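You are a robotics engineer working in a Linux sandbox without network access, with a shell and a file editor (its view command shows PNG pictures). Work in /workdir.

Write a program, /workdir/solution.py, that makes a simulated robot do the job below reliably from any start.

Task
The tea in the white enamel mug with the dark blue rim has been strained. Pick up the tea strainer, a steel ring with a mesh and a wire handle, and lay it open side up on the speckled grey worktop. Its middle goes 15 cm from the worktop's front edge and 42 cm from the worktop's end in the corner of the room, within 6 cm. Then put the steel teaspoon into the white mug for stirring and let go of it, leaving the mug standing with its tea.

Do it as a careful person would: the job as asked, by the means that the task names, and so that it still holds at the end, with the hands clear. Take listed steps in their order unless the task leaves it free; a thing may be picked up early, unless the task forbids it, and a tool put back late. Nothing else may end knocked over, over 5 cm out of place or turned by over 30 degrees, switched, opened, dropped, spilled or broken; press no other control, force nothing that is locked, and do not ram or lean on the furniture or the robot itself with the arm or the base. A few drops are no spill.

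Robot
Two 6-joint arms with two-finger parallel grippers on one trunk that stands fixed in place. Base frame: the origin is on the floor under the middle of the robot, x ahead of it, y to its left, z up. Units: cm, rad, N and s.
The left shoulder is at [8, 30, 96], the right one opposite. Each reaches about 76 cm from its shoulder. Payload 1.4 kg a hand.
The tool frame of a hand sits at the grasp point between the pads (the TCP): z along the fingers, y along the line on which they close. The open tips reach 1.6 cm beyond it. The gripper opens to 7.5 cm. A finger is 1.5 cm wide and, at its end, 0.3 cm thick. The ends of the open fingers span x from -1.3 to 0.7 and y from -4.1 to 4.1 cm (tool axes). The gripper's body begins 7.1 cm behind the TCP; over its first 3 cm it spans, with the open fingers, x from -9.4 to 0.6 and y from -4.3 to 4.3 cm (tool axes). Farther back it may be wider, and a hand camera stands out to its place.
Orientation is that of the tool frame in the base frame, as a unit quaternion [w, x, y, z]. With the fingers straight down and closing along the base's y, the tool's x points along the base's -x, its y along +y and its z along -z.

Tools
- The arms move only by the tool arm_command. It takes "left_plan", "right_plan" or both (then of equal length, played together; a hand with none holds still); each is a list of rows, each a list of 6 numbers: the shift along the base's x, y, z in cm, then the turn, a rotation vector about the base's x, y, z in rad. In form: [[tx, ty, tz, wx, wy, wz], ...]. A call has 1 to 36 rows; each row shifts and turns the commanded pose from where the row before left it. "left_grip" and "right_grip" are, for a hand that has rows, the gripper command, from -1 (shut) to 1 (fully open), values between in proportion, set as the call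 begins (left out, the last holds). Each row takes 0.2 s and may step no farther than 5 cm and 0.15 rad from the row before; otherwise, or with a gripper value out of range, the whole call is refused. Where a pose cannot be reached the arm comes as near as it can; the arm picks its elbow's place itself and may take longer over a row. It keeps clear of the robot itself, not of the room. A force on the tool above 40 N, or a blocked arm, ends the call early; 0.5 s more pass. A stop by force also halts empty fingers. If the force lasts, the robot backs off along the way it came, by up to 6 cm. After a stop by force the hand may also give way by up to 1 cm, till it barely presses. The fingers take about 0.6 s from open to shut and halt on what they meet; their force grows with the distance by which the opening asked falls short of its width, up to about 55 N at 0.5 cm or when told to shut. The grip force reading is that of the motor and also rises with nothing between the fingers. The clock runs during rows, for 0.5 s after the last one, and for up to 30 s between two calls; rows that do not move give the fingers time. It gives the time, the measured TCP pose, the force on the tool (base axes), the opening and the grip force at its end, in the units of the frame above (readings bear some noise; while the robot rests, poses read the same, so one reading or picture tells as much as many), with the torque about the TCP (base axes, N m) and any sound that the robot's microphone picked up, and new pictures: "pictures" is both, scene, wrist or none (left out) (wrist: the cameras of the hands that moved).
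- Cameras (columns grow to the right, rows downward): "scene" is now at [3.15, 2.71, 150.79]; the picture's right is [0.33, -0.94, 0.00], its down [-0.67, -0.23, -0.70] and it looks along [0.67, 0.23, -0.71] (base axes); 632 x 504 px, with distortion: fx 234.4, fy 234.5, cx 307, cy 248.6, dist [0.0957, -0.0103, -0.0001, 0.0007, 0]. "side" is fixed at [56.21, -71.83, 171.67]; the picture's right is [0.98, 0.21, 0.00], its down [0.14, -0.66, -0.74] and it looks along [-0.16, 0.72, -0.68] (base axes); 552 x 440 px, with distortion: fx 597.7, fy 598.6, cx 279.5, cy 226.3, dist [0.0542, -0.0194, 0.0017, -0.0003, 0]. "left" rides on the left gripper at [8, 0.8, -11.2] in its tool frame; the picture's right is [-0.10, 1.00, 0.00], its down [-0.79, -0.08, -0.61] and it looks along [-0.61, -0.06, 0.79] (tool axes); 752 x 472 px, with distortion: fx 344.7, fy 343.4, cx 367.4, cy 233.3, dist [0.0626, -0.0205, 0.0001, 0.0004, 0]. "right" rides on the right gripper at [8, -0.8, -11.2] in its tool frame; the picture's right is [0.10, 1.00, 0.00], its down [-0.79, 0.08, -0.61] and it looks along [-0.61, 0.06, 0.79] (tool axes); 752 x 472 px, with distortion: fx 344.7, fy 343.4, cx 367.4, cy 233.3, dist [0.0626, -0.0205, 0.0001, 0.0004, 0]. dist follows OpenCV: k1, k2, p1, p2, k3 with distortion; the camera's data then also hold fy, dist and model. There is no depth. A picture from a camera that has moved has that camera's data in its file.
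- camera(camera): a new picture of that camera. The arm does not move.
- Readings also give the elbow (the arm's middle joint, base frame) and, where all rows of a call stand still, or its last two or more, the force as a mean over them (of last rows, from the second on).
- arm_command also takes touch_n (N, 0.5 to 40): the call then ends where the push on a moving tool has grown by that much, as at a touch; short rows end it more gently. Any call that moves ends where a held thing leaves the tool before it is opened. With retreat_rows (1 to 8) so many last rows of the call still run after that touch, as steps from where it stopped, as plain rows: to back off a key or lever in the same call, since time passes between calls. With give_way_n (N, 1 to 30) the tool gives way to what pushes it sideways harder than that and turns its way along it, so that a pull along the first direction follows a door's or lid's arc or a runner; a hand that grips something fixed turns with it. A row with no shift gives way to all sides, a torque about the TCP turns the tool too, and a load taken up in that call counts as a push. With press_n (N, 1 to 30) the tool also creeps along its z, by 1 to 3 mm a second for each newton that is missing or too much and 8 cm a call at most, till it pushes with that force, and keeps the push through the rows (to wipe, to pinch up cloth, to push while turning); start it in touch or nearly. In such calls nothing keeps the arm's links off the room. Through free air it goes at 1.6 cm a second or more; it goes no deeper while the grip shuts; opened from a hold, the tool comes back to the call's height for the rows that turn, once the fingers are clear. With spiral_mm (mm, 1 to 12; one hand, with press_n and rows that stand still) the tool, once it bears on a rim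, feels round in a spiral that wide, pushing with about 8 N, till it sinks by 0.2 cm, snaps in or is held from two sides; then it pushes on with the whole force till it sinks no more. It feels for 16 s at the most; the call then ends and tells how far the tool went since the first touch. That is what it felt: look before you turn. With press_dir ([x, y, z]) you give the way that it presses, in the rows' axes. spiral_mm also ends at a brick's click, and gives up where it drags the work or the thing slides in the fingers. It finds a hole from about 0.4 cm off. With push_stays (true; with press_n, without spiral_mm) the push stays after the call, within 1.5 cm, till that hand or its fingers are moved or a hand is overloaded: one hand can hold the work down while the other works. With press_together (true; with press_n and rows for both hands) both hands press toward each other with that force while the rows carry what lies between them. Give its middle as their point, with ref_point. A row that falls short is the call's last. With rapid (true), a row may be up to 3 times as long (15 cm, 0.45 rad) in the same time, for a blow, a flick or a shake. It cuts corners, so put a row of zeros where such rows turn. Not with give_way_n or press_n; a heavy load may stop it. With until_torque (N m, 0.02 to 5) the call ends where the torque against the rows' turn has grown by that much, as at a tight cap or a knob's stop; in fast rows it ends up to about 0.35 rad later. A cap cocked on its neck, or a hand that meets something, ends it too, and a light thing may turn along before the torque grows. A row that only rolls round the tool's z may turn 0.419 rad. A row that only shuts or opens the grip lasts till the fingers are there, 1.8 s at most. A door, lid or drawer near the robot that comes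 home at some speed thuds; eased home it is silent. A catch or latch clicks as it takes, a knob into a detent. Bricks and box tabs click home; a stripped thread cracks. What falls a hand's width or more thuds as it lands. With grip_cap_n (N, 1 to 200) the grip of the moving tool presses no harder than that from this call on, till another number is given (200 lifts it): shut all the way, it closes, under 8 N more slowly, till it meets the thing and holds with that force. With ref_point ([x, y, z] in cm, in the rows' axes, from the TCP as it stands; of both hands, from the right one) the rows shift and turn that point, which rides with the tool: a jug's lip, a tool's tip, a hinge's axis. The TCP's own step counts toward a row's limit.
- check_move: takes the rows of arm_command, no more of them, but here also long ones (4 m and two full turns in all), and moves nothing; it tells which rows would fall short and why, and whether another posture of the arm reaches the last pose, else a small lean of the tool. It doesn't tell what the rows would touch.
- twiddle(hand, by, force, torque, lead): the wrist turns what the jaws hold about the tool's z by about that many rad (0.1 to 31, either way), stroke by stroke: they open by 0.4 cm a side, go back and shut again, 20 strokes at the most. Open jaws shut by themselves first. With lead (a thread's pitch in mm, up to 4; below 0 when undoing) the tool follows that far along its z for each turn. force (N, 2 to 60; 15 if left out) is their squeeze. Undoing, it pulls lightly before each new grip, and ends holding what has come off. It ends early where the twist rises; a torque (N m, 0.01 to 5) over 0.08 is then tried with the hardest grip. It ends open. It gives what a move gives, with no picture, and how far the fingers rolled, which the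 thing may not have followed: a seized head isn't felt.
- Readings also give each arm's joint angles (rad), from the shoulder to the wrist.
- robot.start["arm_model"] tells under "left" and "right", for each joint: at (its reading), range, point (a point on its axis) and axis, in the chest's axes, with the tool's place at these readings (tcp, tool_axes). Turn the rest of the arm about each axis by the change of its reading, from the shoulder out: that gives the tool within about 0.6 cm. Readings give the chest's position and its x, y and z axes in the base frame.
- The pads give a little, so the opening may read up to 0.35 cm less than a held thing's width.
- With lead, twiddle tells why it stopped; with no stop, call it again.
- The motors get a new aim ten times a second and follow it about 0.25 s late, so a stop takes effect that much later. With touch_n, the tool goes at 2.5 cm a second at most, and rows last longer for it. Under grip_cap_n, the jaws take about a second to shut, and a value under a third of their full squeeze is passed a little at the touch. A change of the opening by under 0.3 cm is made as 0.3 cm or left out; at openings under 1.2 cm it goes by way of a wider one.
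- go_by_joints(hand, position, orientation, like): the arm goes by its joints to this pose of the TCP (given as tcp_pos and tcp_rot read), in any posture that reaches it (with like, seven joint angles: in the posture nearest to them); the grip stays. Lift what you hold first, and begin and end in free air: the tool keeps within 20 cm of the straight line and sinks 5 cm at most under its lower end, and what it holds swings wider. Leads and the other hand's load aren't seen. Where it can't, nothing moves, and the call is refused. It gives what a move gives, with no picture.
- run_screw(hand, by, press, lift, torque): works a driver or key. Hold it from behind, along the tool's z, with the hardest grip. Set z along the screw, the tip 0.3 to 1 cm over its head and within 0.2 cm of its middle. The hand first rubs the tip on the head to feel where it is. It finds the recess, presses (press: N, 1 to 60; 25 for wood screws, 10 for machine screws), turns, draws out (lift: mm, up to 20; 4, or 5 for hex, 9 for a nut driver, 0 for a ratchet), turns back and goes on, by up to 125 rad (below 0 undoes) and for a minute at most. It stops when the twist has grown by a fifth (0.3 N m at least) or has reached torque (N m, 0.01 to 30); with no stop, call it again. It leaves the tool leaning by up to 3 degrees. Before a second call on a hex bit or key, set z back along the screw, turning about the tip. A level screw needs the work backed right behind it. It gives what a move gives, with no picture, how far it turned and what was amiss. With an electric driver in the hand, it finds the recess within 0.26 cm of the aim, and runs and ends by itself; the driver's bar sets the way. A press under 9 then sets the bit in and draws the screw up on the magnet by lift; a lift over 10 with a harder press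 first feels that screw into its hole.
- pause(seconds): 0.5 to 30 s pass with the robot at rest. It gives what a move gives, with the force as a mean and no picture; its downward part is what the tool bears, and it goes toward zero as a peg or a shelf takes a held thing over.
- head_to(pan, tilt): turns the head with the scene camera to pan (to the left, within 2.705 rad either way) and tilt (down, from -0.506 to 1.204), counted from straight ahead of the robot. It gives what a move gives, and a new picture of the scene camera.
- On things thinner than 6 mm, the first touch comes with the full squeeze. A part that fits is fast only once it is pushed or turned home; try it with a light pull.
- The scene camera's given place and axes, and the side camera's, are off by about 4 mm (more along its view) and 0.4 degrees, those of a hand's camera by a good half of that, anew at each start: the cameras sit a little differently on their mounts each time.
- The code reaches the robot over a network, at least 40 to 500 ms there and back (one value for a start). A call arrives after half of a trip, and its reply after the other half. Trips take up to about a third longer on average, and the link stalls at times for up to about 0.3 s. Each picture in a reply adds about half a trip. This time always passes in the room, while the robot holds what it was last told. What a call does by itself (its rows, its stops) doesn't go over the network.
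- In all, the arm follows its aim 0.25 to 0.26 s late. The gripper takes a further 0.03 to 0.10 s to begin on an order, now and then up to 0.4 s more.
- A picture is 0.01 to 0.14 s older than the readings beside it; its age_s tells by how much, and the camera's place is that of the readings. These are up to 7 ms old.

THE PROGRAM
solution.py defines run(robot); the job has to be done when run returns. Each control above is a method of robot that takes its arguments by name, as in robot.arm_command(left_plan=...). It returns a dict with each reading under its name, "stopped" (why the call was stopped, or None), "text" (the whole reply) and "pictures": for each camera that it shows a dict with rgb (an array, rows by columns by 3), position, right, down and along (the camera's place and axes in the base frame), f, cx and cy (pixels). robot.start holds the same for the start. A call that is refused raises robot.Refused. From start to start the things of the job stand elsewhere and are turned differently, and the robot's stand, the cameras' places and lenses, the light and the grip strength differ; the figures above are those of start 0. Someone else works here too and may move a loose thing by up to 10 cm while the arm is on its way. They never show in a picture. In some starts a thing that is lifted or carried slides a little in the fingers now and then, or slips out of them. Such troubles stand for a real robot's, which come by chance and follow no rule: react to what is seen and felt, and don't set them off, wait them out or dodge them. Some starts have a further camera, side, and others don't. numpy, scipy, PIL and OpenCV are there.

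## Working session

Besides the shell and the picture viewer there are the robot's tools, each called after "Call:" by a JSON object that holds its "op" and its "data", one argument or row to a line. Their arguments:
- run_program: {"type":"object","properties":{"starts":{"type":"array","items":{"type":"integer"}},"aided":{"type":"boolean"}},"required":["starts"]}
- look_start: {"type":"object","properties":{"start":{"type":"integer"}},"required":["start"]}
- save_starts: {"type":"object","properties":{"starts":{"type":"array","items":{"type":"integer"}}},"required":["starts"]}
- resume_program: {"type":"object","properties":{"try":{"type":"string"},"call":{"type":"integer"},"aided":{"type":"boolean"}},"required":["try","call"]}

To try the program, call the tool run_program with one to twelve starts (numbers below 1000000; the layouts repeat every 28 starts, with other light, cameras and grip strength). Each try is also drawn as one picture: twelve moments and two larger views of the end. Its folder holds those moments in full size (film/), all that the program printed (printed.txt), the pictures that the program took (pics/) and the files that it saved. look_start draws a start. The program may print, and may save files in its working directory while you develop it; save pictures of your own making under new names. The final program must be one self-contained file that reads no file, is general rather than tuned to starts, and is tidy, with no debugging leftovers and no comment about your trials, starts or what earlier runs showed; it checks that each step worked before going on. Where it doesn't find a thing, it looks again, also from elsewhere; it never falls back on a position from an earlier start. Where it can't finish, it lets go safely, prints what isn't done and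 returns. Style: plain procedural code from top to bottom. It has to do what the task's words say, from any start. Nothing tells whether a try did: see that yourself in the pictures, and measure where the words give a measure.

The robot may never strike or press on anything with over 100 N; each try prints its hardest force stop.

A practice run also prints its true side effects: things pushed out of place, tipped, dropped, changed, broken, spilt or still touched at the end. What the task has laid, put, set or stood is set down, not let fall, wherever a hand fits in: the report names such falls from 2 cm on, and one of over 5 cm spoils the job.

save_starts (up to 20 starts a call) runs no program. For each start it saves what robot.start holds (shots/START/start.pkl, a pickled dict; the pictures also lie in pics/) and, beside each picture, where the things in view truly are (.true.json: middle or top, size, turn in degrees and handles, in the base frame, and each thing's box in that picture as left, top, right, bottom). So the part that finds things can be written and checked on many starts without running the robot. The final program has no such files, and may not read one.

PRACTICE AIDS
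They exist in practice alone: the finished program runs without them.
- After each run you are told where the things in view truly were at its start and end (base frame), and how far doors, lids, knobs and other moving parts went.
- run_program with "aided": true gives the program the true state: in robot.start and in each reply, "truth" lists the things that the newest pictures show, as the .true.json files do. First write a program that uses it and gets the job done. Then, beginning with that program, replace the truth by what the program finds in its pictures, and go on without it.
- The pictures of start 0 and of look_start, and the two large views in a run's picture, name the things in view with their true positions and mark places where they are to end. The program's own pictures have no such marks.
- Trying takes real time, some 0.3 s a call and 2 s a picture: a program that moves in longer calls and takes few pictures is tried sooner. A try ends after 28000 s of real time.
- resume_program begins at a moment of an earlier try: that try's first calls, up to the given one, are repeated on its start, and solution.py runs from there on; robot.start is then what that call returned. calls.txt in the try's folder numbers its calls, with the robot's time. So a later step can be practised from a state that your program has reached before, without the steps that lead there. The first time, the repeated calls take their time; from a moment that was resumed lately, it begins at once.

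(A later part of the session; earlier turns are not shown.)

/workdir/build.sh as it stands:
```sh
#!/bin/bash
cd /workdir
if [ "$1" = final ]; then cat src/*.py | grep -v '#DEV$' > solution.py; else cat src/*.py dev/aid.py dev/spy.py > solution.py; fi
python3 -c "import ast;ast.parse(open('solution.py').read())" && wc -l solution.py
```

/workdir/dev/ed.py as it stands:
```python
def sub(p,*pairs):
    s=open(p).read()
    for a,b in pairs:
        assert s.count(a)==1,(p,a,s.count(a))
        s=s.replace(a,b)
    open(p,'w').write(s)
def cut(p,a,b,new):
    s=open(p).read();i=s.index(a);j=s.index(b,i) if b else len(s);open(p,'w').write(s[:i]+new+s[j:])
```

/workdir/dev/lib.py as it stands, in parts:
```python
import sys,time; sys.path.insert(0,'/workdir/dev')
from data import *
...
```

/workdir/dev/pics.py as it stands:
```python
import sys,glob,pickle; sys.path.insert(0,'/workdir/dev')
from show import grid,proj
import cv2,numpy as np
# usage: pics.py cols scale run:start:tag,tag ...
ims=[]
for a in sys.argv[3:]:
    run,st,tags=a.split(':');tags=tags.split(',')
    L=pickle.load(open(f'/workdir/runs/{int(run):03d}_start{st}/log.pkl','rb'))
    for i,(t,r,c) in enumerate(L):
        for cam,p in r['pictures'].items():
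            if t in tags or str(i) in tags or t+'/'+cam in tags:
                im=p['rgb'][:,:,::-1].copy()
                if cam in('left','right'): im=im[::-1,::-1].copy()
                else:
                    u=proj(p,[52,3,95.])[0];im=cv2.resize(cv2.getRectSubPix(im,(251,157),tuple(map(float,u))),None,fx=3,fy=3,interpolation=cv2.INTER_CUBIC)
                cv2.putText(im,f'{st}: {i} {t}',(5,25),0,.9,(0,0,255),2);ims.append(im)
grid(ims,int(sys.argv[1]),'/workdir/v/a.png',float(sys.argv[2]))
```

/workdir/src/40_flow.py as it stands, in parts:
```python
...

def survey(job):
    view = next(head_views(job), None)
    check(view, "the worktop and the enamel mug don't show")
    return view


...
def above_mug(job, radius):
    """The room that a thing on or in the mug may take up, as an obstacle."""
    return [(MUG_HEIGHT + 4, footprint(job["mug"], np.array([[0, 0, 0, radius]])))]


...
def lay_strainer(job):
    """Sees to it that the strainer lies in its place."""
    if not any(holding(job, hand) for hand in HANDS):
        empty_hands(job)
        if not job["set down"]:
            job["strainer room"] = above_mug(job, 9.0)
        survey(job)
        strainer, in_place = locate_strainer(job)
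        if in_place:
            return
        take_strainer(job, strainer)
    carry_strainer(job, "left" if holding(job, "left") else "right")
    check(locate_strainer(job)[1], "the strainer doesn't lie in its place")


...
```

Call:
{"op": "run_program", "data": {
  "starts": [24,3,23,26,4,17,6,7,8,10],
  "aided": true
}}

```text
start 24: the program ran to its end; ended at 0 s after 0 calls; force stops 0; side effects: none; picture: runs/013_start24/film.png
truly, at the start (base frame, cm): tea strainer middle [58.7, 5.8, 100.7], turned -90.0 degrees; store unit worktop top [83.4, -8.0, 91.0], turned -90.0 degrees; teaspoon middle [61.4, -14.1, 91.7], turned 180.0 degrees; enamel mug middle [59.0, 4.0, 95.0], turned -80.0 degrees; mug middle [65.0, 34.7, 95.7], turned -90.0 degrees; folded cleaning cloth middle [68.0, -30.0, 91.3], its own corners [[59.9, -21.8, 91.1], [59.8, -22.5, 91.3], [60.3, -22.4, 91.4], [60.6, -22.1, 91.6]], 26% lying open; marker pen middle [65.0, -50.0, 91.9], turned -20.0 degrees; top store unit drawer middle [77.2, 35.7, 77.9], slid to 0.0 (shut 0.0, open 47.5); kettle switch middle [80.3, 38.3, 94.8], turned to 0.0 degrees (shut 0.0, open 14.0); labelled sachet middle [83.0, -27.0, 91.4]; left store unit cupboard drawer middle [77.2, -10.4, 77.9], slid to 0.0 (shut 0.0, open 47.5); batch card middle [66.0, -65.0, 91.0], its own corners [[61.8, -58.9, 91.0], [62.7, -71.6, 91.0], [70.2, -71.1, 91.0], [69.3, -58.4, 91.0]], 100% lying open; labelled sachet middle [83.0, -40.0, 91.4]
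truly, at the end (base frame, cm): tea strainer middle [58.7, 5.8, 100.7], turned -90.0 degrees; store unit worktop top [83.4, -8.0, 91.0], turned -90.0 degrees; teaspoon middle [61.4, -14.1, 91.7], turned 180.0 degrees; enamel mug middle [59.0, 4.0, 95.0], turned -80.0 degrees; mug middle [65.0, 34.7, 95.7], turned -90.0 degrees; folded cleaning cloth middle [68.0, -30.0, 91.3], its own corners [[59.9, -21.8, 91.1], [59.8, -22.5, 91.3], [60.3, -22.4, 91.4], [60.6, -22.1, 91.6]], 26% lying open; marker pen middle [65.0, -50.0, 91.9], turned -20.0 degrees; top store unit drawer middle [77.2, 35.7, 77.9], slid to 0.0 (shut 0.0, open 47.5); kettle switch middle [80.3, 38.3, 94.8], turned to 0.0 degrees (shut 0.0, open 14.0); labelled sachet middle [83.0, -27.0, 91.4]; left store unit cupboard drawer middle [77.2, -10.4, 77.9], slid to 0.0 (shut 0.0, open 47.5); batch card middle [66.0, -65.0, 91.0], its own corners [[61.8, -58.9, 91.0], [62.7, -71.6, 91.0], [70.2, -71.1, 91.0], [69.3, -58.4, 91.0]], 100% lying open; labelled sachet middle [83.0, -40.0, 91.4]
truly, parts that move: top store unit drawer slides from 0 (shut) to 475 (open) mm: 0 at the start, 0 to 0 on the way, 0 at the end; kettle switch turns from 0 (shut) to 14 (open) degrees: 0 at the start, 0 to 0 on the way, 0 at the end; left store unit cupboard drawer slides from 0 (shut) to 475 (open) mm: 0 at the start, 0 to 0 on the way, 0 at the end
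Traceback (most recent call last):
  File "solution.py", line 1480, in run
    try: _run(spy)
         ~~~~^^^^^
  File "solution.py", line 1408, in run
    undone = do_steps(job)
  File "solution.py", line 1389, in do_steps
    if not keep_trying(job, lay_strainer, 10):
           ~~~~~~~~~~~^^^^^^^^^^^^^^^^^^^^^^^
  File "solution.py", line 1366, in keep_trying
    step(job)
    ~~~~^^^^^
  File "solution.py", line 1251, in lay_strainer
    job["strainer room"] = above_mug(job, 9.0)
                           ~~~~~~~~~^^^^^^^^^^
  File "solution.py", line 1142, in above_mug
    return [(MUG_HEIGHT + 4, footprint(job["mug"], np.array([[0, 0, 0, radius]])))]
                                       ~~~^^^^^^^
KeyError: 'mug'

start 3: the program ran to its end; ended at 0 s after 0 calls; force stops 0; side effects: none; picture: runs/013_start3/film.png
truly, at the start (base frame, cm): tea strainer middle [44.7, 3.3, 100.7], turned -90.0 degrees; store unit worktop top [63.4, -8.0, 91.0], turned -90.0 degrees; teaspoon middle [48.6, -10.3, 91.7], turned 18.0 degrees; enamel mug middle [45.0, 1.5, 95.0], turned -80.0 degrees; mug middle [51.1, 32.3, 95.7], turned -90.0 degrees; marker pen middle [45.0, -50.0, 91.9], turned -20.0 degrees; folded cleaning cloth middle [48.0, -30.0, 91.3], its own corners [[39.9, -21.8, 91.1], [39.8, -22.5, 91.3], [40.3, -22.4, 91.4], [40.6, -22.1, 91.6]], 26% lying open; batch card middle [46.0, -65.0, 91.0], its own corners [[41.8, -58.9, 91.0], [42.7, -71.6, 91.0], [50.2, -71.1, 91.0], [49.3, -58.4, 91.0]], 100% lying open; kettle switch middle [60.3, 38.3, 94.8], turned to 0.0 degrees (shut 0.0, open 14.0); top store unit drawer middle [57.2, 35.7, 77.9], slid to 0.0 (shut 0.0, open 47.5); labelled sachet middle [63.0, -40.0, 91.4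]; kettle middle [70.0, 40.7, 102.4], turned -90.0 degrees; right store unit cupboard drawer middle [57.2, -54.1, 77.9], slid to 0.0 (shut 0.0, open 47.5); kettle lid middle [70.1, 43.5, 112.5], turned to -0.0 degrees (shut 0.0, open 82.0); kettle base middle [70.0, 43.8, 92.1], turned -90.0 degrees; labelled sachet middle [63.0, -27.0, 91.4]
truly, at the end (base frame, cm): tea strainer middle [44.7, 3.3, 100.7], turned -90.0 degrees; store unit worktop top [63.4, -8.0, 91.0], turned -90.0 degrees; teaspoon middle [48.6, -10.3, 91.7], turned 18.0 degrees; enamel mug middle [45.0, 1.5, 95.0], turned -80.0 degrees; mug middle [51.1, 32.3, 95.7], turned -90.0 degrees; marker pen middle [45.0, -50.0, 91.9], turned -20.0 degrees; folded cleaning cloth middle [48.0, -30.0, 91.3], its own corners [[39.9, -21.8, 91.1], [39.8, -22.5, 91.3], [40.3, -22.4, 91.4], [40.6, -22.1, 91.6]], 26% lying open; batch card middle [46.0, -65.0, 91.0], its own corners [[41.8, -58.9, 91.0], [42.7, -71.6, 91.0], [50.2, -71.1, 91.0], [49.3, -58.4, 91.0]], 100% lying open; kettle switch middle [60.3, 38.3, 94.8], turned to 0.0 degrees (shut 0.0, open 14.0); top store unit drawer middle [57.2, 35.7, 77.9], slid to 0.0 (shut 0.0, open 47.5); labelled sachet middle [63.0, -40.0, 91.4]; kettle middle [70.0, 40.7, 102.4], turned -90.0 degrees; right store unit cupboard drawer middle [57.2, -54.1, 77.9], slid to 0.0 (shut 0.0, open 47.5); kettle lid middle [70.1, 43.5, 112.5], turned to -0.0 degrees (shut 0.0, open 82.0); kettle base middle [70.0, 43.8, 92.1], turned -90.0 degrees; labelled sachet middle [63.0, -27.0, 91.4]
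truly, parts that move: kettle switch turns from 0 (shut) to 14 (open) degrees: 0 at the start, 0 to 0 on the way, 0 at the end; top store unit drawer slides from 0 (shut) to 475 (open) mm: 0 at the start, 0 to 0 on the way, 0 at the end; right store unit cupboard drawer slides from 0 (shut) to 475 (open) mm: 0 at the start, 0 to 0 on the way, 0 at the end; kettle lid turns from 0 (shut) to 82 (open) degrees: -0 at the start, -0 to -0 on the way, -0 at the end
Traceback (most recent call last):
  File "solution.py", line 1480, in run
    try: _run(spy)
         ~~~~^^^^^
  File "solution.py", line 1408, in run
    undone = do_steps(job)
  File "solution.py", line 1389, in do_steps
    if not keep_trying(job, lay_strainer, 10):
           ~~~~~~~~~~~^^^^^^^^^^^^^^^^^^^^^^^
  File "solution.py", line 1366, in keep_trying
    step(job)
    ~~~~^^^^^
  File "solution.py", line 1251, in lay_strainer
    job["strainer room"] = above_mug(job, 9.0)
                           ~~~~~~~~~^^^^^^^^^^
  File "solution.py", line 1142, in above_mug
    return [(MUG_HEIGHT + 4, footprint(job["mug"], np.array([[0, 0, 0, radius]])))]
                                       ~~~^^^^^^^
KeyError: 'mug'

start 23: the program ran to its end; ended at 0 s after 0 calls; force stops 0; side effects: none; picture: runs/013_start23/film.png
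truly, at the start (base frame, cm): tea strainer middle [56.9, 5.8, 100.7], turned -90.0 degrees; store unit worktop top [83.4, -8.0, 91.0], turned -90.0 degrees; teaspoon middle [57.5, -13.0, 91.7], turned 6.0 degrees; enamel mug middle [57.2, 4.0, 95.0], turned -80.0 degrees; mug middle [63.3, 34.7, 95.7], turned -90.0 degrees; folded cleaning cloth middle [68.0, -30.0, 91.3], its own corners [[59.9, -21.8, 91.1], [59.8, -22.5, 91.3], [60.3, -22.4, 91.4], [60.6, -22.1, 91.6]], 26% lying open; marker pen middle [65.0, -50.0, 91.9], turned -20.0 degrees; top store unit drawer middle [77.2, 35.7, 77.9], slid to 0.0 (shut 0.0, open 47.5); kettle switch middle [80.3, 38.3, 94.8], turned to 0.0 degrees (shut 0.0, open 14.0); labelled sachet middle [83.0, -27.0, 91.4]; left store unit cupboard drawer middle [77.2, -10.4, 77.9], slid to 0.0 (shut 0.0, open 47.5); batch card middle [66.0, -65.0, 91.0], its own corners [[61.8, -58.9, 91.0], [62.7, -71.6, 91.0], [70.2, -71.1, 91.0], [69.3, -58.4, 91.0]], 100% lying open; labelled sachet middle [83.0, -40.0, 91.4]
truly, at the end (base frame, cm): tea strainer middle [56.9, 5.8, 100.7], turned -90.0 degrees; store unit worktop top [83.4, -8.0, 91.0], turned -90.0 degrees; teaspoon middle [57.5, -13.0, 91.7], turned 6.0 degrees; enamel mug middle [57.2, 4.0, 95.0], turned -80.0 degrees; mug middle [63.3, 34.7, 95.7], turned -90.0 degrees; folded cleaning cloth middle [68.0, -30.0, 91.3], its own corners [[59.9, -21.8, 91.1], [59.8, -22.5, 91.3], [60.3, -22.4, 91.4], [60.6, -22.1, 91.6]], 26% lying open; marker pen middle [65.0, -50.0, 91.9], turned -20.0 degrees; top store unit drawer middle [77.2, 35.7, 77.9], slid to 0.0 (shut 0.0, open 47.5); kettle switch middle [80.3, 38.3, 94.8], turned to 0.0 degrees (shut 0.0, open 14.0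); labelled sachet middle [83.0, -27.0, 91.4]; left store unit cupboard drawer middle [77.2, -10.4, 77.9], slid to 0.0 (shut 0.0, open 47.5); batch card middle [66.0, -65.0, 91.0], its own corners [[61.8, -58.9, 91.0], [62.7, -71.6, 91.0], [70.2, -71.1, 91.0], [69.3, -58.4, 91.0]], 100% lying open; labelled sachet middle [83.0, -40.0, 91.4]
truly, parts that move: top store unit drawer slides from 0 (shut) to 475 (open) mm: 0 at the start, 0 to 0 on the way, 0 at the end; kettle switch turns from 0 (shut) to 14 (open) degrees: 0 at the start, 0 to 0 on the way, 0 at the end; left store unit cupboard drawer slides from 0 (shut) to 475 (open) mm: 0 at the start, 0 to 0 on the way, 0 at the end
Traceback (most recent call last):
  File "solution.py", line 1480, in run
    try: _run(spy)
         ~~~~^^^^^
  File "solution.py", line 1408, in run
    undone = do_steps(job)
  File "solution.py", line 1389, in do_steps
    if not keep_trying(job, lay_strainer, 10):
           ~~~~~~~~~~~^^^^^^^^^^^^^^^^^^^^^^^
  File "solution.py", line 1366, in keep_trying
    step(job)
    ~~~~^^^^^
  File "solution.py", line 1251, in lay_strainer
    job["strainer room"] = above_mug(job, 9.0)
                           ~~~~~~~~~^^^^^^^^^^
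  File "solution.py", line 1142, in above_mug
    return [(MUG_HEIGHT + 4, footprint(job["mug"], np.array([[0, 0, 0, radius]])))]
                                       ~~~^^^^^^^
KeyError: 'mug'

start 26: the program ran to its end; ended at 0 s after 0 calls; force stops 0; side effects: none; picture: runs/013_start26/film.png
truly, at the start (base frame, cm): tea strainer middle [49.7, -1.5, 100.7], turned -90.0 degrees; store unit worktop top [68.4, -8.0, 91.0], turned -90.0 degrees; teaspoon middle [63.9, -8.5, 91.7], turned 137.0 degrees; enamel mug middle [50.0, -3.3, 95.0], turned -80.0 degrees; folded cleaning cloth middle [53.0, -30.0, 91.3], its own corners [[44.9, -21.8, 91.1], [44.8, -22.5, 91.3], [45.3, -22.4, 91.4], [45.6, -22.1, 91.6]], 26% lying open; mug middle [56.1, 27.4, 95.7], turned -90.0 degrees; marker pen middle [50.0, -50.0, 91.9], turned -20.0 degrees; top store unit drawer middle [62.2, 35.7, 77.9], slid to 0.0 (shut 0.0, open 47.5); kettle switch middle [65.3, 38.3, 94.8], turned to 0.0 degrees (shut 0.0, open 14.0); labelled sachet middle [68.0, -27.0, 91.4]; labelled sachet middle [68.0, -40.0, 91.4]; left store unit cupboard drawer middle [62.2, -10.4, 77.9], slid to 0.0 (shut 0.0, open 47.5); second store unit drawer middle [62.2, 35.7, 63.5], slid to 0.0 (shut 0.0, open 47.5); right store unit cupboard drawer middle [62.2, -54.1, 77.9], slid to 0.0 (shut 0.0, open 47.5)
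truly, at the end (base frame, cm): tea strainer middle [49.7, -1.5, 100.7], turned -90.0 degrees; store unit worktop top [68.4, -8.0, 91.0], turned -90.0 degrees; teaspoon middle [63.9, -8.5, 91.7], turned 137.0 degrees; enamel mug middle [50.0, -3.3, 95.0], turned -80.0 degrees; folded cleaning cloth middle [53.0, -30.0, 91.3], its own corners [[44.9, -21.8, 91.1], [44.8, -22.5, 91.3], [45.3, -22.4, 91.4], [45.6, -22.1, 91.6]], 26% lying open; mug middle [56.1, 27.4, 95.7], turned -90.0 degrees; marker pen middle [50.0, -50.0, 91.9], turned -20.0 degrees; top store unit drawer middle [62.2, 35.7, 77.9], slid to 0.0 (shut 0.0, open 47.5); kettle switch middle [65.3, 38.3, 94.8], turned to 0.0 degrees (shut 0.0, open 14.0); labelled sachet middle [68.0, -27.0, 91.4]; labelled sachet middle [68.0, -40.0, 91.4]; left store unit cupboard drawer middle [62.2, -10.4, 77.9], slid to 0.0 (shut 0.0, open 47.5); second store unit drawer middle [62.2, 35.7, 63.5], slid to 0.0 (shut 0.0, open 47.5); right store unit cupboard drawer middle [62.2, -54.1, 77.9], slid to 0.0 (shut 0.0, open 47.5)
truly, parts that move: top store unit drawer slides from 0 (shut) to 475 (open) mm: 0 at the start, 0 to 0 on the way, 0 at the end; kettle switch turns from 0 (shut) to 14 (open) degrees: 0 at the start, 0 to 0 on the way, 0 at the end; left store unit cupboard drawer slides from 0 (shut) to 475 (open) mm: 0 at the start, 0 to 0 on the way, 0 at the end; second store unit drawer slides from 0 (shut) to 475 (open) mm: 0 at the start, 0 to 0 on the way, 0 at the end; right store unit cupboard drawer slides from 0 (shut) to 475 (open) mm: 0 at the start, 0 to 0 on the way, 0 at the end
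Traceback (most recent call last):
  File "solution.py", line 1480, in run
    try: _run(spy)
         ~~~~^^^^^
  File "solution.py", line 1408, in run
    undone = do_steps(job)
  File "solution.py", line 1389, in do_steps
    if not keep_trying(job, lay_strainer, 10):
           ~~~~~~~~~~~^^^^^^^^^^^^^^^^^^^^^^^
  File "solution.py", line 1366, in keep_trying
    step(job)
    ~~~~^^^^^
  File "solution.py", line 1251, in lay_strainer
    job["strainer room"] = above_mug(job, 9.0)
                           ~~~~~~~~~^^^^^^^^^^
  File "solution.py", line 1142, in above_mug
    return [(MUG_HEIGHT + 4, footprint(job["mug"], np.array([[0, 0, 0, radius]])))]
                                       ~~~^^^^^^^
KeyError: 'mug'

start 4: the program ran to its end; ended at 0 s after 0 calls; force stops 0; side effects: none; picture: runs/013_start4/film.png
truly, at the start (base frame, cm): tea strainer middle [49.7, 8.4, 100.7], turned -90.0 degrees; store unit worktop top [68.4, -8.0, 91.0], turned -90.0 degrees; teaspoon middle [55.1, -7.9, 91.7], turned 51.0 degrees; enamel mug middle [50.0, 6.6, 95.0], turned -80.0 degrees; folded cleaning cloth middle [53.0, -30.0, 91.3], its own corners [[44.9, -21.8, 91.1], [44.8, -22.5, 91.3], [45.3, -22.4, 91.4], [45.6, -22.1, 91.6]], 26% lying open; mug middle [56.1, 37.3, 95.7], turned -90.0 degrees; marker pen middle [50.0, -50.0, 91.9], turned -20.0 degrees; top store unit drawer middle [62.2, 35.7, 77.9], slid to 0.0 (shut 0.0, open 47.5); kettle switch middle [65.3, 38.3, 94.8], turned to 0.0 degrees (shut 0.0, open 14.0); labelled sachet middle [68.0, -27.0, 91.4]; left store unit cupboard drawer middle [62.2, -10.4, 77.9], slid to 0.0 (shut 0.0, open 47.5); labelled sachet middle [68.0, -40.0, 91.4]; second store unit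 drawer middle [62.2, 35.7, 63.5], slid to 0.0 (shut 0.0, open 47.5); batch card middle [51.0, -65.0, 91.0], its own corners [[46.8, -58.9, 91.0], [47.7, -71.6, 91.0], [55.2, -71.1, 91.0], [54.3, -58.4, 91.0]], 100% lying open; right store unit cupboard drawer middle [62.2, -54.1, 77.9], slid to 0.0 (shut 0.0, open 47.5)
truly, at the end (base frame, cm): tea strainer middle [49.7, 8.4, 100.7], turned -90.0 degrees; store unit worktop top [68.4, -8.0, 91.0], turned -90.0 degrees; teaspoon middle [55.1, -7.9, 91.7], turned 51.0 degrees; enamel mug middle [50.0, 6.6, 95.0], turned -80.0 degrees; folded cleaning cloth middle [53.0, -30.0, 91.3], its own corners [[44.9, -21.8, 91.1], [44.8, -22.5, 91.3], [45.3, -22.4, 91.4], [45.6, -22.1, 91.6]], 26% lying open; mug middle [56.1, 37.3, 95.7], turned -90.0 degrees; marker pen middle [50.0, -50.0, 91.9], turned -20.0 degrees; top store unit drawer middle [62.2, 35.7, 77.9], slid to 0.0 (shut 0.0, open 47.5); kettle switch middle [65.3, 38.3, 94.8], turned to 0.0 degrees (shut 0.0, open 14.0); labelled sachet middle [68.0, -27.0, 91.4]; left store unit cupboard drawer middle [62.2, -10.4, 77.9], slid to 0.0 (shut 0.0, open 47.5); labelled sachet middle [68.0, -40.0, 91.4]; second store unit drawer middle [62.2, 35.7, 63.5], slid to 0.0 (shut 0.0, open 47.5); batch card middle [51.0, -65.0, 91.0], its own corners [[46.8, -58.9, 91.0], [47.7, -71.6, 91.0], [55.2, -71.1, 91.0], [54.3, -58.4, 91.0]], 100% lying open; right store unit cupboard drawer middle [62.2, -54.1, 77.9], slid to 0.0 (shut 0.0, open 47.5)
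truly, parts that move: top store unit drawer slides from 0 (shut) to 475 (open) mm: 0 at the start, 0 to 0 on the way, 0 at the end; kettle switch turns from 0 (shut) to 14 (open) degrees: 0 at the start, 0 to 0 on the way, 0 at the end; left store unit cupboard drawer slides from 0 (shut) to 475 (open) mm: 0 at the start, 0 to 0 on the way, 0 at the end; second store unit drawer slides from 0 (shut) to 475 (open) mm: 0 at the start, 0 to 0 on the way, 0 at the end; right store unit cupboard drawer slides from 0 (shut) to 475 (open) mm: 0 at the start, 0 to 0 on the way, 0 at the end
Traceback (most recent call last):
  File "solution.py", line 1480, in run
    try: _run(spy)
         ~~~~^^^^^
  File "solution.py", line 1408, in run
    undone = do_steps(job)
  File "solution.py", line 1389, in do_steps
    if not keep_trying(job, lay_strainer, 10):
           ~~~~~~~~~~~^^^^^^^^^^^^^^^^^^^^^^^
  File "solution.py", line 1366, in keep_trying
    step(job)
    ~~~~^^^^^
  File "solution.py", line 1251, in lay_strainer
    job["strainer room"] = above_mug(job, 9.0)
                           ~~~~~~~~~^^^^^^^^^^
  File "solution.py", line 1142, in above_mug
    return [(MUG_HEIGHT + 4, footprint(job["mug"], np.array([[0, 0, 0, radius]])))]
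                                       ~~~^^^^^^^
KeyError: 'mug'

start 17: the program ran to its end; ended at 0 s after 0 calls; force stops 0; side effects: none; picture: runs/013_start17/film.png
truly, at the start (base frame, cm): tea strainer middle [64.7, 2.1, 100.7], turned -90.0 degrees; store unit worktop top [83.4, -8.0, 91.0], turned -90.0 degrees; teaspoon middle [62.6, -11.2, 91.7], turned -172.0 degrees; enamel mug middle [65.0, 0.3, 95.0], turned -80.0 degrees; folded cleaning cloth middle [68.0, -30.0, 91.3], its own corners [[59.9, -21.8, 91.1], [59.8, -22.5, 91.3], [60.3, -22.4, 91.4], [60.6, -22.1, 91.6]], 26% lying open; mug middle [71.1, 31.1, 95.7], turned -90.0 degrees; top store unit drawer middle [77.2, 35.7, 77.9], slid to 0.0 (shut 0.0, open 47.5); kettle switch middle [80.3, 38.3, 94.8], turned to 0.0 degrees (shut 0.0, open 14.0); labelled sachet middle [83.0, -27.0, 91.4]; batch card middle [66.0, -65.0, 91.0], its own corners [[61.8, -58.9, 91.0], [62.7, -71.6, 91.0], [70.2, -71.1, 91.0], [69.3, -58.4, 91.0]], 100% lying open; left store unit cupboard drawer middle [77.2, -10.4, 77.9], slid to 0.0 (shut 0.0, open 47.5); labelled sachet middle [83.0, -40.0, 91.4]
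truly, at the end (base frame, cm): tea strainer middle [64.7, 2.1, 100.7], turned -90.0 degrees; store unit worktop top [83.4, -8.0, 91.0], turned -90.0 degrees; teaspoon middle [62.6, -11.2, 91.7], turned -172.0 degrees; enamel mug middle [65.0, 0.3, 95.0], turned -80.0 degrees; folded cleaning cloth middle [68.0, -30.0, 91.3], its own corners [[59.9, -21.8, 91.1], [59.8, -22.5, 91.3], [60.3, -22.4, 91.4], [60.6, -22.1, 91.6]], 26% lying open; mug middle [71.1, 31.1, 95.7], turned -90.0 degrees; top store unit drawer middle [77.2, 35.7, 77.9], slid to 0.0 (shut 0.0, open 47.5); kettle switch middle [80.3, 38.3, 94.8], turned to 0.0 degrees (shut 0.0, open 14.0); labelled sachet middle [83.0, -27.0, 91.4]; batch card middle [66.0, -65.0, 91.0], its own corners [[61.8, -58.9, 91.0], [62.7, -71.6, 91.0], [70.2, -71.1, 91.0], [69.3, -58.4, 91.0]], 100% lying open; left store unit cupboard drawer middle [77.2, -10.4, 77.9], slid to 0.0 (shut 0.0, open 47.5); labelled sachet middle [83.0, -40.0, 91.4]
truly, parts that move: top store unit drawer slides from 0 (shut) to 475 (open) mm: 0 at the start, 0 to 0 on the way, 0 at the end; kettle switch turns from 0 (shut) to 14 (open) degrees: 0 at the start, 0 to 0 on the way, 0 at the end; left store unit cupboard drawer slides from 0 (shut) to 475 (open) mm: 0 at the start, 0 to 0 on the way, 0 at the end
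Traceback (most recent call last):
  File "solution.py", line 1480, in run
    try: _run(spy)
         ~~~~^^^^^
  File "solution.py", line 1408, in run
    undone = do_steps(job)
  File "solution.py", line 1389, in do_steps
    if not keep_trying(job, lay_strainer, 10):
           ~~~~~~~~~~~^^^^^^^^^^^^^^^^^^^^^^^
  File "solution.py", line 1366, in keep_trying
    step(job)
    ~~~~^^^^^
  File "solution.py", line 1251, in lay_strainer
    job["strainer room"] = above_mug(job, 9.0)
                           ~~~~~~~~~^^^^^^^^^^
  File "solution.py", line 1142, in above_mug
    return [(MUG_HEIGHT + 4, footprint(job["mug"], np.array([[0, 0, 0, radius]])))]
                                       ~~~^^^^^^^
KeyError: 'mug'

start 6: the program ran to its end; ended at 0 s after 0 calls; force stops 0; side effects: none; picture: runs/013_start6/film.png
truly, at the start (base frame, cm): tea strainer middle [42.3, 5.8, 100.7], turned -90.0 degrees; store unit worktop top [63.4, -8.0, 91.0], turned -90.0 degrees; teaspoon middle [43.4, -12.4, 91.7], turned -38.0 degrees; enamel mug middle [42.6, 4.0, 95.0], turned -80.0 degrees; mug middle [48.6, 34.7, 95.7], turned -90.0 degrees; marker pen middle [45.0, -50.0, 91.9], turned -20.0 degrees; batch card middle [46.0, -65.0, 91.0], its own corners [[41.8, -58.9, 91.0], [42.7, -71.6, 91.0], [50.2, -71.1, 91.0], [49.3, -58.4, 91.0]], 100% lying open; folded cleaning cloth middle [48.0, -30.0, 91.3], its own corners [[39.9, -21.8, 91.1], [39.8, -22.5, 91.3], [40.3, -22.4, 91.4], [40.6, -22.1, 91.6]], 26% lying open; kettle switch middle [60.3, 38.3, 94.8], turned to 0.0 degrees (shut 0.0, open 14.0); top store unit drawer middle [57.2, 35.7, 77.9], slid to 0.0 (shut 0.0, open 47.5); kettle middle [70.0, 40.7, 102.4], turned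 -90.0 degrees; labelled sachet middle [63.0, -40.0, 91.4]; kettle lid middle [70.1, 43.5, 112.5], turned to -0.0 degrees (shut 0.0, open 82.0); right store unit cupboard drawer middle [57.2, -54.1, 77.9], slid to 0.0 (shut 0.0, open 47.5); kettle base middle [70.0, 43.8, 92.1], turned -90.0 degrees
truly, at the end (base frame, cm): tea strainer middle [42.3, 5.8, 100.7], turned -90.0 degrees; store unit worktop top [63.4, -8.0, 91.0], turned -90.0 degrees; teaspoon middle [43.4, -12.4, 91.7], turned -38.0 degrees; enamel mug middle [42.6, 4.0, 95.0], turned -80.0 degrees; mug middle [48.6, 34.7, 95.7], turned -90.0 degrees; marker pen middle [45.0, -50.0, 91.9], turned -20.0 degrees; batch card middle [46.0, -65.0, 91.0], its own corners [[41.8, -58.9, 91.0], [42.7, -71.6, 91.0], [50.2, -71.1, 91.0], [49.3, -58.4, 91.0]], 100% lying open; folded cleaning cloth middle [48.0, -30.0, 91.3], its own corners [[39.9, -21.8, 91.1], [39.8, -22.5, 91.3], [40.3, -22.4, 91.4], [40.6, -22.1, 91.6]], 26% lying open; kettle switch middle [60.3, 38.3, 94.8], turned to 0.0 degrees (shut 0.0, open 14.0); top store unit drawer middle [57.2, 35.7, 77.9], slid to 0.0 (shut 0.0, open 47.5); kettle middle [70.0, 40.7, 102.4], turned -90.0 degrees; labelled sachet middle [63.0, -40.0, 91.4]; kettle lid middle [70.1, 43.5, 112.5], turned to -0.0 degrees (shut 0.0, open 82.0); right store unit cupboard drawer middle [57.2, -54.1, 77.9], slid to 0.0 (shut 0.0, open 47.5); kettle base middle [70.0, 43.8, 92.1], turned -90.0 degrees
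truly, parts that move: kettle switch turns from 0 (shut) to 14 (open) degrees: 0 at the start, 0 to 0 on the way, 0 at the end; top store unit drawer slides from 0 (shut) to 475 (open) mm: 0 at the start, 0 to 0 on the way, 0 at the end; kettle lid turns from 0 (shut) to 82 (open) degrees: -0 at the start, -0 to -0 on the way, -0 at the end; right store unit cupboard drawer slides from 0 (shut) to 475 (open) mm: 0 at the start, 0 to 0 on the way, 0 at the end
Traceback (most recent call last):
  File "solution.py", line 1480, in run
    try: _run(spy)
         ~~~~^^^^^
  File "solution.py", line 1408, in run
    undone = do_steps(job)
  File "solution.py", line 1389, in do_steps
    if not keep_trying(job, lay_strainer, 10):
           ~~~~~~~~~~~^^^^^^^^^^^^^^^^^^^^^^^
  File "solution.py", line 1366, in keep_trying
    step(job)
    ~~~~^^^^^
  File "solution.py", line 1251, in lay_strainer
    job["strainer room"] = above_mug(job, 9.0)
                           ~~~~~~~~~^^^^^^^^^^
  File "solution.py", line 1142, in above_mug
    return [(MUG_HEIGHT + 4, footprint(job["mug"], np.array([[0, 0, 0, radius]])))]
                                       ~~~^^^^^^^
KeyError: 'mug'

start 7: the program ran to its end; ended at 0 s after 0 calls; force stops 0; side effects: none; picture: runs/013_start7/film.png
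truly, at the start (base frame, cm): tea strainer middle [49.7, 7.3, 100.7], turned -90.0 degrees; store unit worktop top [68.4, -3.0, 91.0], turned -90.0 degrees; teaspoon middle [52.2, -6.9, 91.7], turned 159.0 degrees; enamel mug middle [50.0, 5.5, 95.0], turned -80.0 degrees; folded cleaning cloth middle [53.0, -25.0, 91.3], its own corners [[44.9, -16.8, 91.1], [44.8, -17.5, 91.3], [45.3, -17.4, 91.4], [45.6, -17.1, 91.6]], 26% lying open; marker pen middle [50.0, -45.0, 91.9], turned -20.0 degrees; mug middle [56.1, 36.2, 95.7], turned -90.0 degrees; top store unit drawer middle [62.2, 40.7, 77.9], slid to 0.0 (shut 0.0, open 47.5); kettle switch middle [65.3, 43.3, 94.8], turned to 0.0 degrees (shut 0.0, open 14.0); labelled sachet middle [68.0, -35.0, 91.4]; labelled sachet middle [68.0, -22.0, 91.4]; right store unit cupboard drawer middle [62.2, -49.1, 77.9], slid to 0.0 (shut 0.0, open 47.5); left store unit cupboard drawer middle [62.2, -5.4, 77.9], slid to 0.0 (shut 0.0, open 47.5); second store unit drawer middle [62.2, 40.7, 63.5], slid to 0.0 (shut 0.0, open 47.5)
truly, at the end (base frame, cm): tea strainer middle [49.7, 7.3, 100.7], turned -90.0 degrees; store unit worktop top [68.4, -3.0, 91.0], turned -90.0 degrees; teaspoon middle [52.2, -6.9, 91.7], turned 159.0 degrees; enamel mug middle [50.0, 5.5, 95.0], turned -80.0 degrees; folded cleaning cloth middle [53.0, -25.0, 91.3], its own corners [[44.9, -16.8, 91.1], [44.8, -17.5, 91.3], [45.3, -17.4, 91.4], [45.6, -17.1, 91.6]], 26% lying open; marker pen middle [50.0, -45.0, 91.9], turned -20.0 degrees; mug middle [56.1, 36.2, 95.7], turned -90.0 degrees; top store unit drawer middle [62.2, 40.7, 77.9], slid to 0.0 (shut 0.0, open 47.5); kettle switch middle [65.3, 43.3, 94.8], turned to 0.0 degrees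 (shut 0.0, open 14.0); labelled sachet middle [68.0, -35.0, 91.4]; labelled sachet middle [68.0, -22.0, 91.4]; right store unit cupboard drawer middle [62.2, -49.1, 77.9], slid to 0.0 (shut 0.0, open 47.5); left store unit cupboard drawer middle [62.2, -5.4, 77.9], slid to 0.0 (shut 0.0, open 47.5); second store unit drawer middle [62.2, 40.7, 63.5], slid to 0.0 (shut 0.0, open 47.5)
truly, parts that move: top store unit drawer slides from 0 (shut) to 475 (open) mm: 0 at the start, 0 to 0 on the way, 0 at the end; kettle switch turns from 0 (shut) to 14 (open) degrees: 0 at the start, 0 to 0 on the way, 0 at the end; right store unit cupboard drawer slides from 0 (shut) to 475 (open) mm: 0 at the start, 0 to 0 on the way, 0 at the end; left store unit cupboard drawer slides from 0 (shut) to 475 (open) mm: 0 at the start, 0 to 0 on the way, 0 at the end; second store unit drawer slides from 0 (shut) to 475 (open) mm: 0 at the start, 0 to 0 on the way, 0 at the end
Traceback (most recent call last):
  File "solution.py", line 1480, in run
    try: _run(spy)
         ~~~~^^^^^
  File "solution.py", line 1408, in run
    undone = do_steps(job)
  File "solution.py", line 1389, in do_steps
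    if not keep_trying(job, lay_strainer, 10):
           ~~~~~~~~~~~^^^^^^^^^^^^^^^^^^^^^^^
  File "solution.py", line 1366, in keep_trying
    step(job)
    ~~~~^^^^^
  File "solution.py", line 1251, in lay_strainer
    job["strainer room"] = above_mug(job, 9.0)
                           ~~~~~~~~~^^^^^^^^^^
  File "solution.py", line 1142, in above_mug
    return [(MUG_HEIGHT + 4, footprint(job["mug"], np.array([[0, 0, 0, radius]])))]
                                       ~~~^^^^^^^
KeyError: 'mug'

start 8: the program ran to its end; ended at 0 s after 0 calls; force stops 0; side effects: none; picture: runs/013_start8/film.png
truly, at the start (base frame, cm): tea strainer middle [42.1, 5.8, 100.7], turned -90.0 degrees; store unit worktop top [63.4, -8.0, 91.0], turned -90.0 degrees; teaspoon middle [55.6, -12.5, 91.7], turned -118.0 degrees; enamel mug middle [42.4, 4.0, 95.0], turned -80.0 degrees; mug middle [48.5, 34.7, 95.7], turned -90.0 degrees; marker pen middle [45.0, -50.0, 91.9], turned -20.0 degrees; folded cleaning cloth middle [48.0, -30.0, 91.3], its own corners [[39.9, -21.8, 91.1], [39.8, -22.5, 91.3], [40.3, -22.4, 91.4], [40.6, -22.1, 91.6]], 26% lying open; batch card middle [46.0, -65.0, 91.0], its own corners [[41.8, -58.9, 91.0], [42.7, -71.6, 91.0], [50.2, -71.1, 91.0], [49.3, -58.4, 91.0]], 100% lying open; kettle switch middle [60.3, 38.3, 94.8], turned to 0.0 degrees (shut 0.0, open 14.0); top store unit drawer middle [57.2, 35.7, 77.9], slid to 0.0 (shut 0.0, open 47.5); labelled sachet middle [63.0, -40.0, 91.4]; kettle middle [70.0, 40.7, 102.4], turned -90.0 degrees; right store unit cupboard drawer middle [57.2, -54.1, 77.9], slid to 0.0 (shut 0.0, open 47.5); kettle lid middle [70.1, 43.5, 112.5], turned to -0.0 degrees (shut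 0.0, open 82.0); kettle base middle [70.0, 43.8, 92.1], turned -90.0 degrees
truly, at the end (base frame, cm): tea strainer middle [42.1, 5.8, 100.7], turned -90.0 degrees; store unit worktop top [63.4, -8.0, 91.0], turned -90.0 degrees; teaspoon middle [55.6, -12.5, 91.7], turned -118.0 degrees; enamel mug middle [42.4, 4.0, 95.0], turned -80.0 degrees; mug middle [48.5, 34.7, 95.7], turned -90.0 degrees; marker pen middle [45.0, -50.0, 91.9], turned -20.0 degrees; folded cleaning cloth middle [48.0, -30.0, 91.3], its own corners [[39.9, -21.8, 91.1], [39.8, -22.5, 91.3], [40.3, -22.4, 91.4], [40.6, -22.1, 91.6]], 26% lying open; batch card middle [46.0, -65.0, 91.0], its own corners [[41.8, -58.9, 91.0], [42.7, -71.6, 91.0], [50.2, -71.1, 91.0], [49.3, -58.4, 91.0]], 100% lying open; kettle switch middle [60.3, 38.3, 94.8], turned to 0.0 degrees (shut 0.0, open 14.0); top store unit drawer middle [57.2, 35.7, 77.9], slid to 0.0 (shut 0.0, open 47.5); labelled sachet middle [63.0, -40.0, 91.4]; kettle middle [70.0, 40.7, 102.4], turned -90.0 degrees; right store unit cupboard drawer middle [57.2, -54.1, 77.9], slid to 0.0 (shut 0.0, open 47.5); kettle lid middle [70.1, 43.5, 112.5], turned to -0.0 degrees (shut 0.0, open 82.0); kettle base middle [70.0, 43.8, 92.1], turned -90.0 degrees
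truly, parts that move: kettle switch turns from 0 (shut) to 14 (open) degrees: 0 at the start, 0 to 0 on the way, 0 at the end; top store unit drawer slides from 0 (shut) to 475 (open) mm: 0 at the start, 0 to 0 on the way, 0 at the end; right store unit cupboard drawer slides from 0 (shut) to 475 (open) mm: 0 at the start, 0 to 0 on the way, 0 at the end; kettle lid turns from 0 (shut) to 82 (open) degrees: -0 at the start, -0 to -0 on the way, -0 at the end
Traceback (most recent call last):
  File "solution.py", line 1480, in run
    try: _run(spy)
         ~~~~^^^^^
  File "solution.py", line 1408, in run
    undone = do_steps(job)
  File "solution.py", line 1389, in do_steps
    if not keep_trying(job, lay_strainer, 10):
           ~~~~~~~~~~~^^^^^^^^^^^^^^^^^^^^^^^
  File "solution.py", line 1366, in keep_trying
    step(job)
    ~~~~^^^^^
  File "solution.py", line 1251, in lay_strainer
    job["strainer room"] = above_mug(job, 9.0)
                           ~~~~~~~~~^^^^^^^^^^
  File "solution.py", line 1142, in above_mug
    return [(MUG_HEIGHT + 4, footprint(job["mug"], np.array([[0, 0, 0, radius]])))]
                                       ~~~^^^^^^^
KeyError: 'mug'

start 10: the program ran to its end; ended at 0 s after 0 calls; force stops 0; side effects: none; picture: runs/013_start10/film.png
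truly, at the start (base frame, cm): tea strainer middle [49.7, 6.9, 100.7], turned -90.0 degrees; store unit worktop top [68.4, -3.0, 91.0], turned -90.0 degrees; teaspoon middle [48.9, -6.6, 91.7], turned -159.0 degrees; enamel mug middle [50.0, 5.1, 95.0], turned -80.0 degrees; folded cleaning cloth middle [53.0, -25.0, 91.3], its own corners [[44.9, -16.8, 91.1], [44.8, -17.5, 91.3], [45.3, -17.4, 91.4], [45.6, -17.1, 91.6]], 26% lying open; marker pen middle [50.0, -45.0, 91.9], turned -20.0 degrees; mug middle [56.1, 35.8, 95.7], turned -90.0 degrees; top store unit drawer middle [62.2, 40.7, 77.9], slid to 0.0 (shut 0.0, open 47.5); batch card middle [51.0, -60.0, 91.0], its own corners [[46.8, -53.9, 91.0], [47.7, -66.6, 91.0], [55.2, -66.1, 91.0], [54.3, -53.4, 91.0]], 100% lying open; labelled sachet middle [68.0, -35.0, 91.4]; kettle switch middle [65.3, 43.3, 94.8], turned to 0.0 degrees (shut 0.0, open 14.0); labelled sachet middle [68.0, -22.0, 91.4]; right store unit cupboard drawer middle [62.2, -49.1, 77.9], slid to 0.0 (shut 0.0, open 47.5); left store unit cupboard drawer middle [62.2, -5.4, 77.9], slid to 0.0 (shut 0.0, open 47.5); second store unit drawer middle [62.2, 40.7, 63.5], slid to 0.0 (shut 0.0, open 47.5)
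truly, at the end (base frame, cm): tea strainer middle [49.7, 6.9, 100.7], turned -90.0 degrees; store unit worktop top [68.4, -3.0, 91.0], turned -90.0 degrees; teaspoon middle [48.9, -6.6, 91.7], turned -159.0 degrees; enamel mug middle [50.0, 5.1, 95.0], turned -80.0 degrees; folded cleaning cloth middle [53.0, -25.0, 91.3], its own corners [[44.9, -16.8, 91.1], [44.8, -17.5, 91.3], [45.3, -17.4, 91.4], [45.6, -17.1, 91.6]], 26% lying open; marker pen middle [50.0, -45.0, 91.9], turned -20.0 degrees; mug middle [56.1, 35.8, 95.7], turned -90.0 degrees; top store unit drawer middle [62.2, 40.7, 77.9], slid to 0.0 (shut 0.0, open 47.5); batch card middle [51.0, -60.0, 91.0], its own corners [[46.8, -53.9, 91.0], [47.7, -66.6, 91.0], [55.2, -66.1, 91.0], [54.3, -53.4, 91.0]], 100% lying open; labelled sachet middle [68.0, -35.0, 91.4]; kettle switch middle [65.3, 43.3, 94.8], turned to 0.0 degrees (shut 0.0, open 14.0); labelled sachet middle [68.0, -22.0, 91.4]; right store unit cupboard drawer middle [62.2, -49.1, 77.9], slid to 0.0 (shut 0.0, open 47.5); left store unit cupboard drawer middle [62.2, -5.4, 77.9], slid to 0.0 (shut 0.0, open 47.5); second store unit drawer middle [62.2, 40.7, 63.5], slid to 0.0 (shut 0.0, open 47.5)
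truly, parts that move: top store unit drawer slides from 0 (shut) to 475 (open) mm: 0 at the start, 0 to 0 on the way, 0 at the end; kettle switch turns from 0 (shut) to 14 (open) degrees: 0 at the start, 0 to 0 on the way, 0 at the end; right store unit cupboard drawer slides from 0 (shut) to 475 (open) mm: 0 at the start, 0 to 0 on the way, 0 at the end; left store unit cupboard drawer slides from 0 (shut) to 475 (open) mm: 0 at the start, 0 to 0 on the way, 0 at the end; second store unit drawer slides from 0 (shut) to 475 (open) mm: 0 at the start, 0 to 0 on the way, 0 at the end
Traceback (most recent call last):
  File "solution.py", line 1480, in run
    try: _run(spy)
         ~~~~^^^^^
  File "solution.py", line 1408, in run
    undone = do_steps(job)
  File "solution.py", line 1389, in do_steps
    if not keep_trying(job, lay_strainer, 10):
           ~~~~~~~~~~~^^^^^^^^^^^^^^^^^^^^^^^
  File "solution.py", line 1366, in keep_trying
    step(job)
    ~~~~^^^^^
  File "solution.py", line 1251, in lay_strainer
    job["strainer room"] = above_mug(job, 9.0)
                           ~~~~~~~~~^^^^^^^^^^
  File "solution.py", line 1142, in above_mug
    return [(MUG_HEIGHT + 4, footprint(job["mug"], np.array([[0, 0, 0, radius]])))]
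                                       ~~~^^^^^^^
KeyError: 'mug'
```

```bash
cd /workdir && cat > /tmp/e3.py <<'E'
import sys; sys.path.insert(0,'/workdir/dev')
from ed import *
sub('src/40_flow.py',
('''        if not job["set down"]:
            job["strainer room"] = above_mug(job, 9.0)
        survey(job)
''','''        survey(job)
        if not job["set down"]:
            job["strainer room"] = above_mug(job, 9.0)
'''))
E
python /tmp/e3.py; ./build.sh; rm -rf runs/013_*; python -m pyflakes solution.py 2>&1 | head
```

```text
1482 solution.py
python3.13: No module named pyflakes
```

Call:
{"op": "run_program", "data": {
  "starts": [24],
  "aided": true
}}

```text
start 24: the program ran to its end; ended at 203 s after 78 calls; force stops 0; side effects: none; picture: runs/014_start24/film.png
truly, at the start (base frame, cm): tea strainer middle [58.7, 5.8, 100.7], turned -90.0 degrees; store unit worktop top [83.4, -8.0, 91.0], turned -90.0 degrees; teaspoon middle [61.4, -14.1, 91.7], turned 180.0 degrees; enamel mug middle [59.0, 4.0, 95.0], turned -80.0 degrees; mug middle [65.0, 34.7, 95.7], turned -90.0 degrees; folded cleaning cloth middle [68.0, -30.0, 91.3], its own corners [[59.9, -21.8, 91.1], [59.8, -22.5, 91.3], [60.3, -22.4, 91.4], [60.6, -22.1, 91.6]], 26% lying open; marker pen middle [65.0, -50.0, 91.9], turned -20.0 degrees; top store unit drawer middle [77.2, 35.7, 77.9], slid to 0.0 (shut 0.0, open 47.5); kettle switch middle [80.3, 38.3, 94.8], turned to 0.0 degrees (shut 0.0, open 14.0); labelled sachet middle [83.0, -27.0, 91.4]; left store unit cupboard drawer middle [77.2, -10.4, 77.9], slid to 0.0 (shut 0.0, open 47.5); batch card middle [66.0, -65.0, 91.0], its own corners [[61.8, -58.9, 91.0], [62.7, -71.6, 91.0], [70.2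, -71.1, 91.0], [69.3, -58.4, 91.0]], 100% lying open; labelled sachet middle [83.0, -40.0, 91.4]
truly, at the end (base frame, cm): tea strainer middle [68.7, 19.3, 93.4], turned -4.0 degrees; store unit worktop top [83.4, -8.0, 91.0], turned -90.0 degrees; teaspoon middle [61.0, 6.2, 96.6], turned -145.0 degrees; enamel mug middle [59.7, 4.4, 95.0], turned -83.0 degrees
truly, parts that move: top store unit drawer slides from 0 (shut) to 475 (open) mm: 0 at the start, 0 to 0 on the way, 0 at the end; kettle switch turns from 0 (shut) to 14 (open) degrees: 0 at the start, 0 to 0 on the way, 0 at the end; left store unit cupboard drawer slides from 0 (shut) to 475 (open) mm: 0 at the start, 0 to 0 on the way, 0 at the end; kettle lid turns from 0 (shut) to 82 (open) degrees: -0 at the start, -0 to -0 on the way, -0 at the end; second store unit drawer slides from 0 (shut) to 475 (open) mm: 0 at the start, 0 to 0 on the way, 0 at the end; right store unit cupboard drawer slides from 0 (shut) to 475 (open) mm: 0 at the start, 0 to 0 on the way, 0 at the end
```

```bash
cd /workdir && cut -c1-200 runs/014_start24/notes.txt; cd dev; python pics.py 2 0.8 14:24:overlook,over/right
```

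```text
edges 0.04 10.52 0.26
mug 0.29
  look left [0 6 3 15 100] hid 0.06 steep 47.39 dist 27.64 cost 2.37
  see mug 1.5 score 0.47 moved [-0.9 -1 0.3 -2 -1 -0]
strainer on mug 0.21
  strainer off [-0.3 0.9 0.6 0.2 -2.3 0.5]  16.54
strainer plan [left -11.6 40 0 16 2.71 3.26 4.5]
  look left [-3 0 3 -15 0] hid 0 steep 12.82 dist 23.85 cost 6.96
  see mug 1 score 0.4 moved [-1.1 -0.7 0.1 -2.8 -1.4 -0]
  see strainer 0.4 score 0.37 moved [0 0 -0.2 -0.4 2.4 -0]
  see strainer 0.55 score 0.34 moved [0.3 0.2 -0.2 -0.9 -0.3 -0.2]
  see strainer 0.25 score 0.32 moved [-0 0.1 -0 -0.6 0.7 -0.2]
  error [-0.62 0.49 -0.19]
  15 shut open 1.73 Fz 1.9 true [58.7 5.8 100.7] -89 8 off [-0.8 -0.3 0.1]
  16 lifted open 1.73 Fz -2.3 true [58.5 5.8 103.7] -89 8 off [-0.9 -0.6 0]
  17 over open 1.73 Fz 0.2 true [68.5 20.1 96.4] -4 17 off [-0.1 0.5 0.4]
  touch [0.17 0.12 0.35 0.47 0.4 0.14 0.05 0.05] [0.2 1 1.8 1.7 1.6 1.8 2.5 2.4 3.7] lag 1.51
  26 down open 1.73 Fz 3.7 true [68.9 20 94] -4 17 off [-0.2 0.4 0.6]
  29 free open 5.03 Fz -4.1 true [68.7 19.3 93.4] -4 3 off [3.2 -0.3 -2.5]
  look left [-3 0 3 15 100] hid 0.18 steep 55.23 dist 30.4 cost 3.81
  see mug 1.5 score 0.5 moved [-0.6 -0.8 0.2 -1.9 -2.4 -0]
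strainer on worktop 0.06 [73.48 18.84] -6.36
  look right [-6 -9 6 45 -100] hid 0.05 steep 47.46 dist 32.89 cost 4
  see mug 1.5 score 0.46 moved [-0.1 -1.5 1.4 0.7 3.9 -0]
strainer on worktop 0.27 [73.83 18.72] -6.94
  strainer off [0.7 -0.2 -0.6 -0.7 3 -2.8] laid off goal 0.32
mug 0.37
spoon on worktop 0.54 [62.29 -13.77] 179.97
spoon plan [right -2.8 180 45 0 0 0.13 8.49]
  look right [-9 -3 3 -15 0] hid 0 steep 32.9 dist 25.14 cost 3.29
  see spoon 1 score 0.37 moved [-0.9 0 -0.8 3 0.9 -2.6]
  see spoon 0.55 score 0.4 moved [0.9 -0.3 0.3 -5.3 1.6 0]
  touch [0.58 0.25 0.02 -0 0.03] [2.2 1.3 4.4 6 4.9 8.1] lag 1.56
  see spoon 1 score 0.28 moved [-0.1 0.2 -0.1 -4.6 3.3 -0.2]
  miss [0.04 -0.21] over worktop 0.4
  error [-0.11 -0.08 0.23]
  54 shut open 0.65 Fz 2.7 true [61.4 -13.5 91.7] -177 19 off [-1 -0.4 -0.2]
  55 lifted open 0.65 Fz -4 true [61 -13.7 94.5] -177 19 off [-1 -0.4 -0.3]
  dip [195 52 0 3.2 8.34] hold -2.88
mug 0.2
  61 over open 0.68 Fz 1.3 true [63.3 6.2 105] -156 58 off [0 -0.6 -1.2] TIP [-0.3 -1.6 8.5] err [0 -1.6 -1]
  62 down open 0.68 Fz 1.7 true [61.7 5.6 99.9] -155 58 off [0.1 -0.7 -1.1] TIP [-1.9 -2.2 3.4] err [0.1 -1.6 -1]
  65 free open 2.58 Fz -2.4 true [61 6.2 96.6] -145 52 off [3.5 1 -4.1] TIP [-2.1 -2.3 0.2] err [4.1 -0.6 -4.1]
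mug 0.35
  look right [0 -6 6 30 -100] hid 0.03 steep 46.21 dist 30.15 cost 2.78
  see mug 1.5 score 0.45 moved [0.3 -1 1.5 1.6 3.9 -0.1]
spoon in mug 0.45
mug 0.35
  look left [-6 3 3 15 100] hid 0.11 steep 50.11 dist 32.54 cost 3.48
  see mug 1.5 score 0.47 moved [-0.8 -0.9 0.4 -1.8 -2 -0]
strainer on worktop 0.07 [73.41 18.19] -8.24
  look right [-6 -9 6 45 -100] hid 0.03 steep 47.06 dist 33.1 cost 3.88
  see mug 1.5 score 0.45 moved [-0 -1.4 1.4 0.8 3.9 -0]
strainer on worktop 0.28 [73.92 18.76] -7
  strainer off [0.8 -0.2 -0.6 -0.8 3 -2.9] laid off goal 0.22
```

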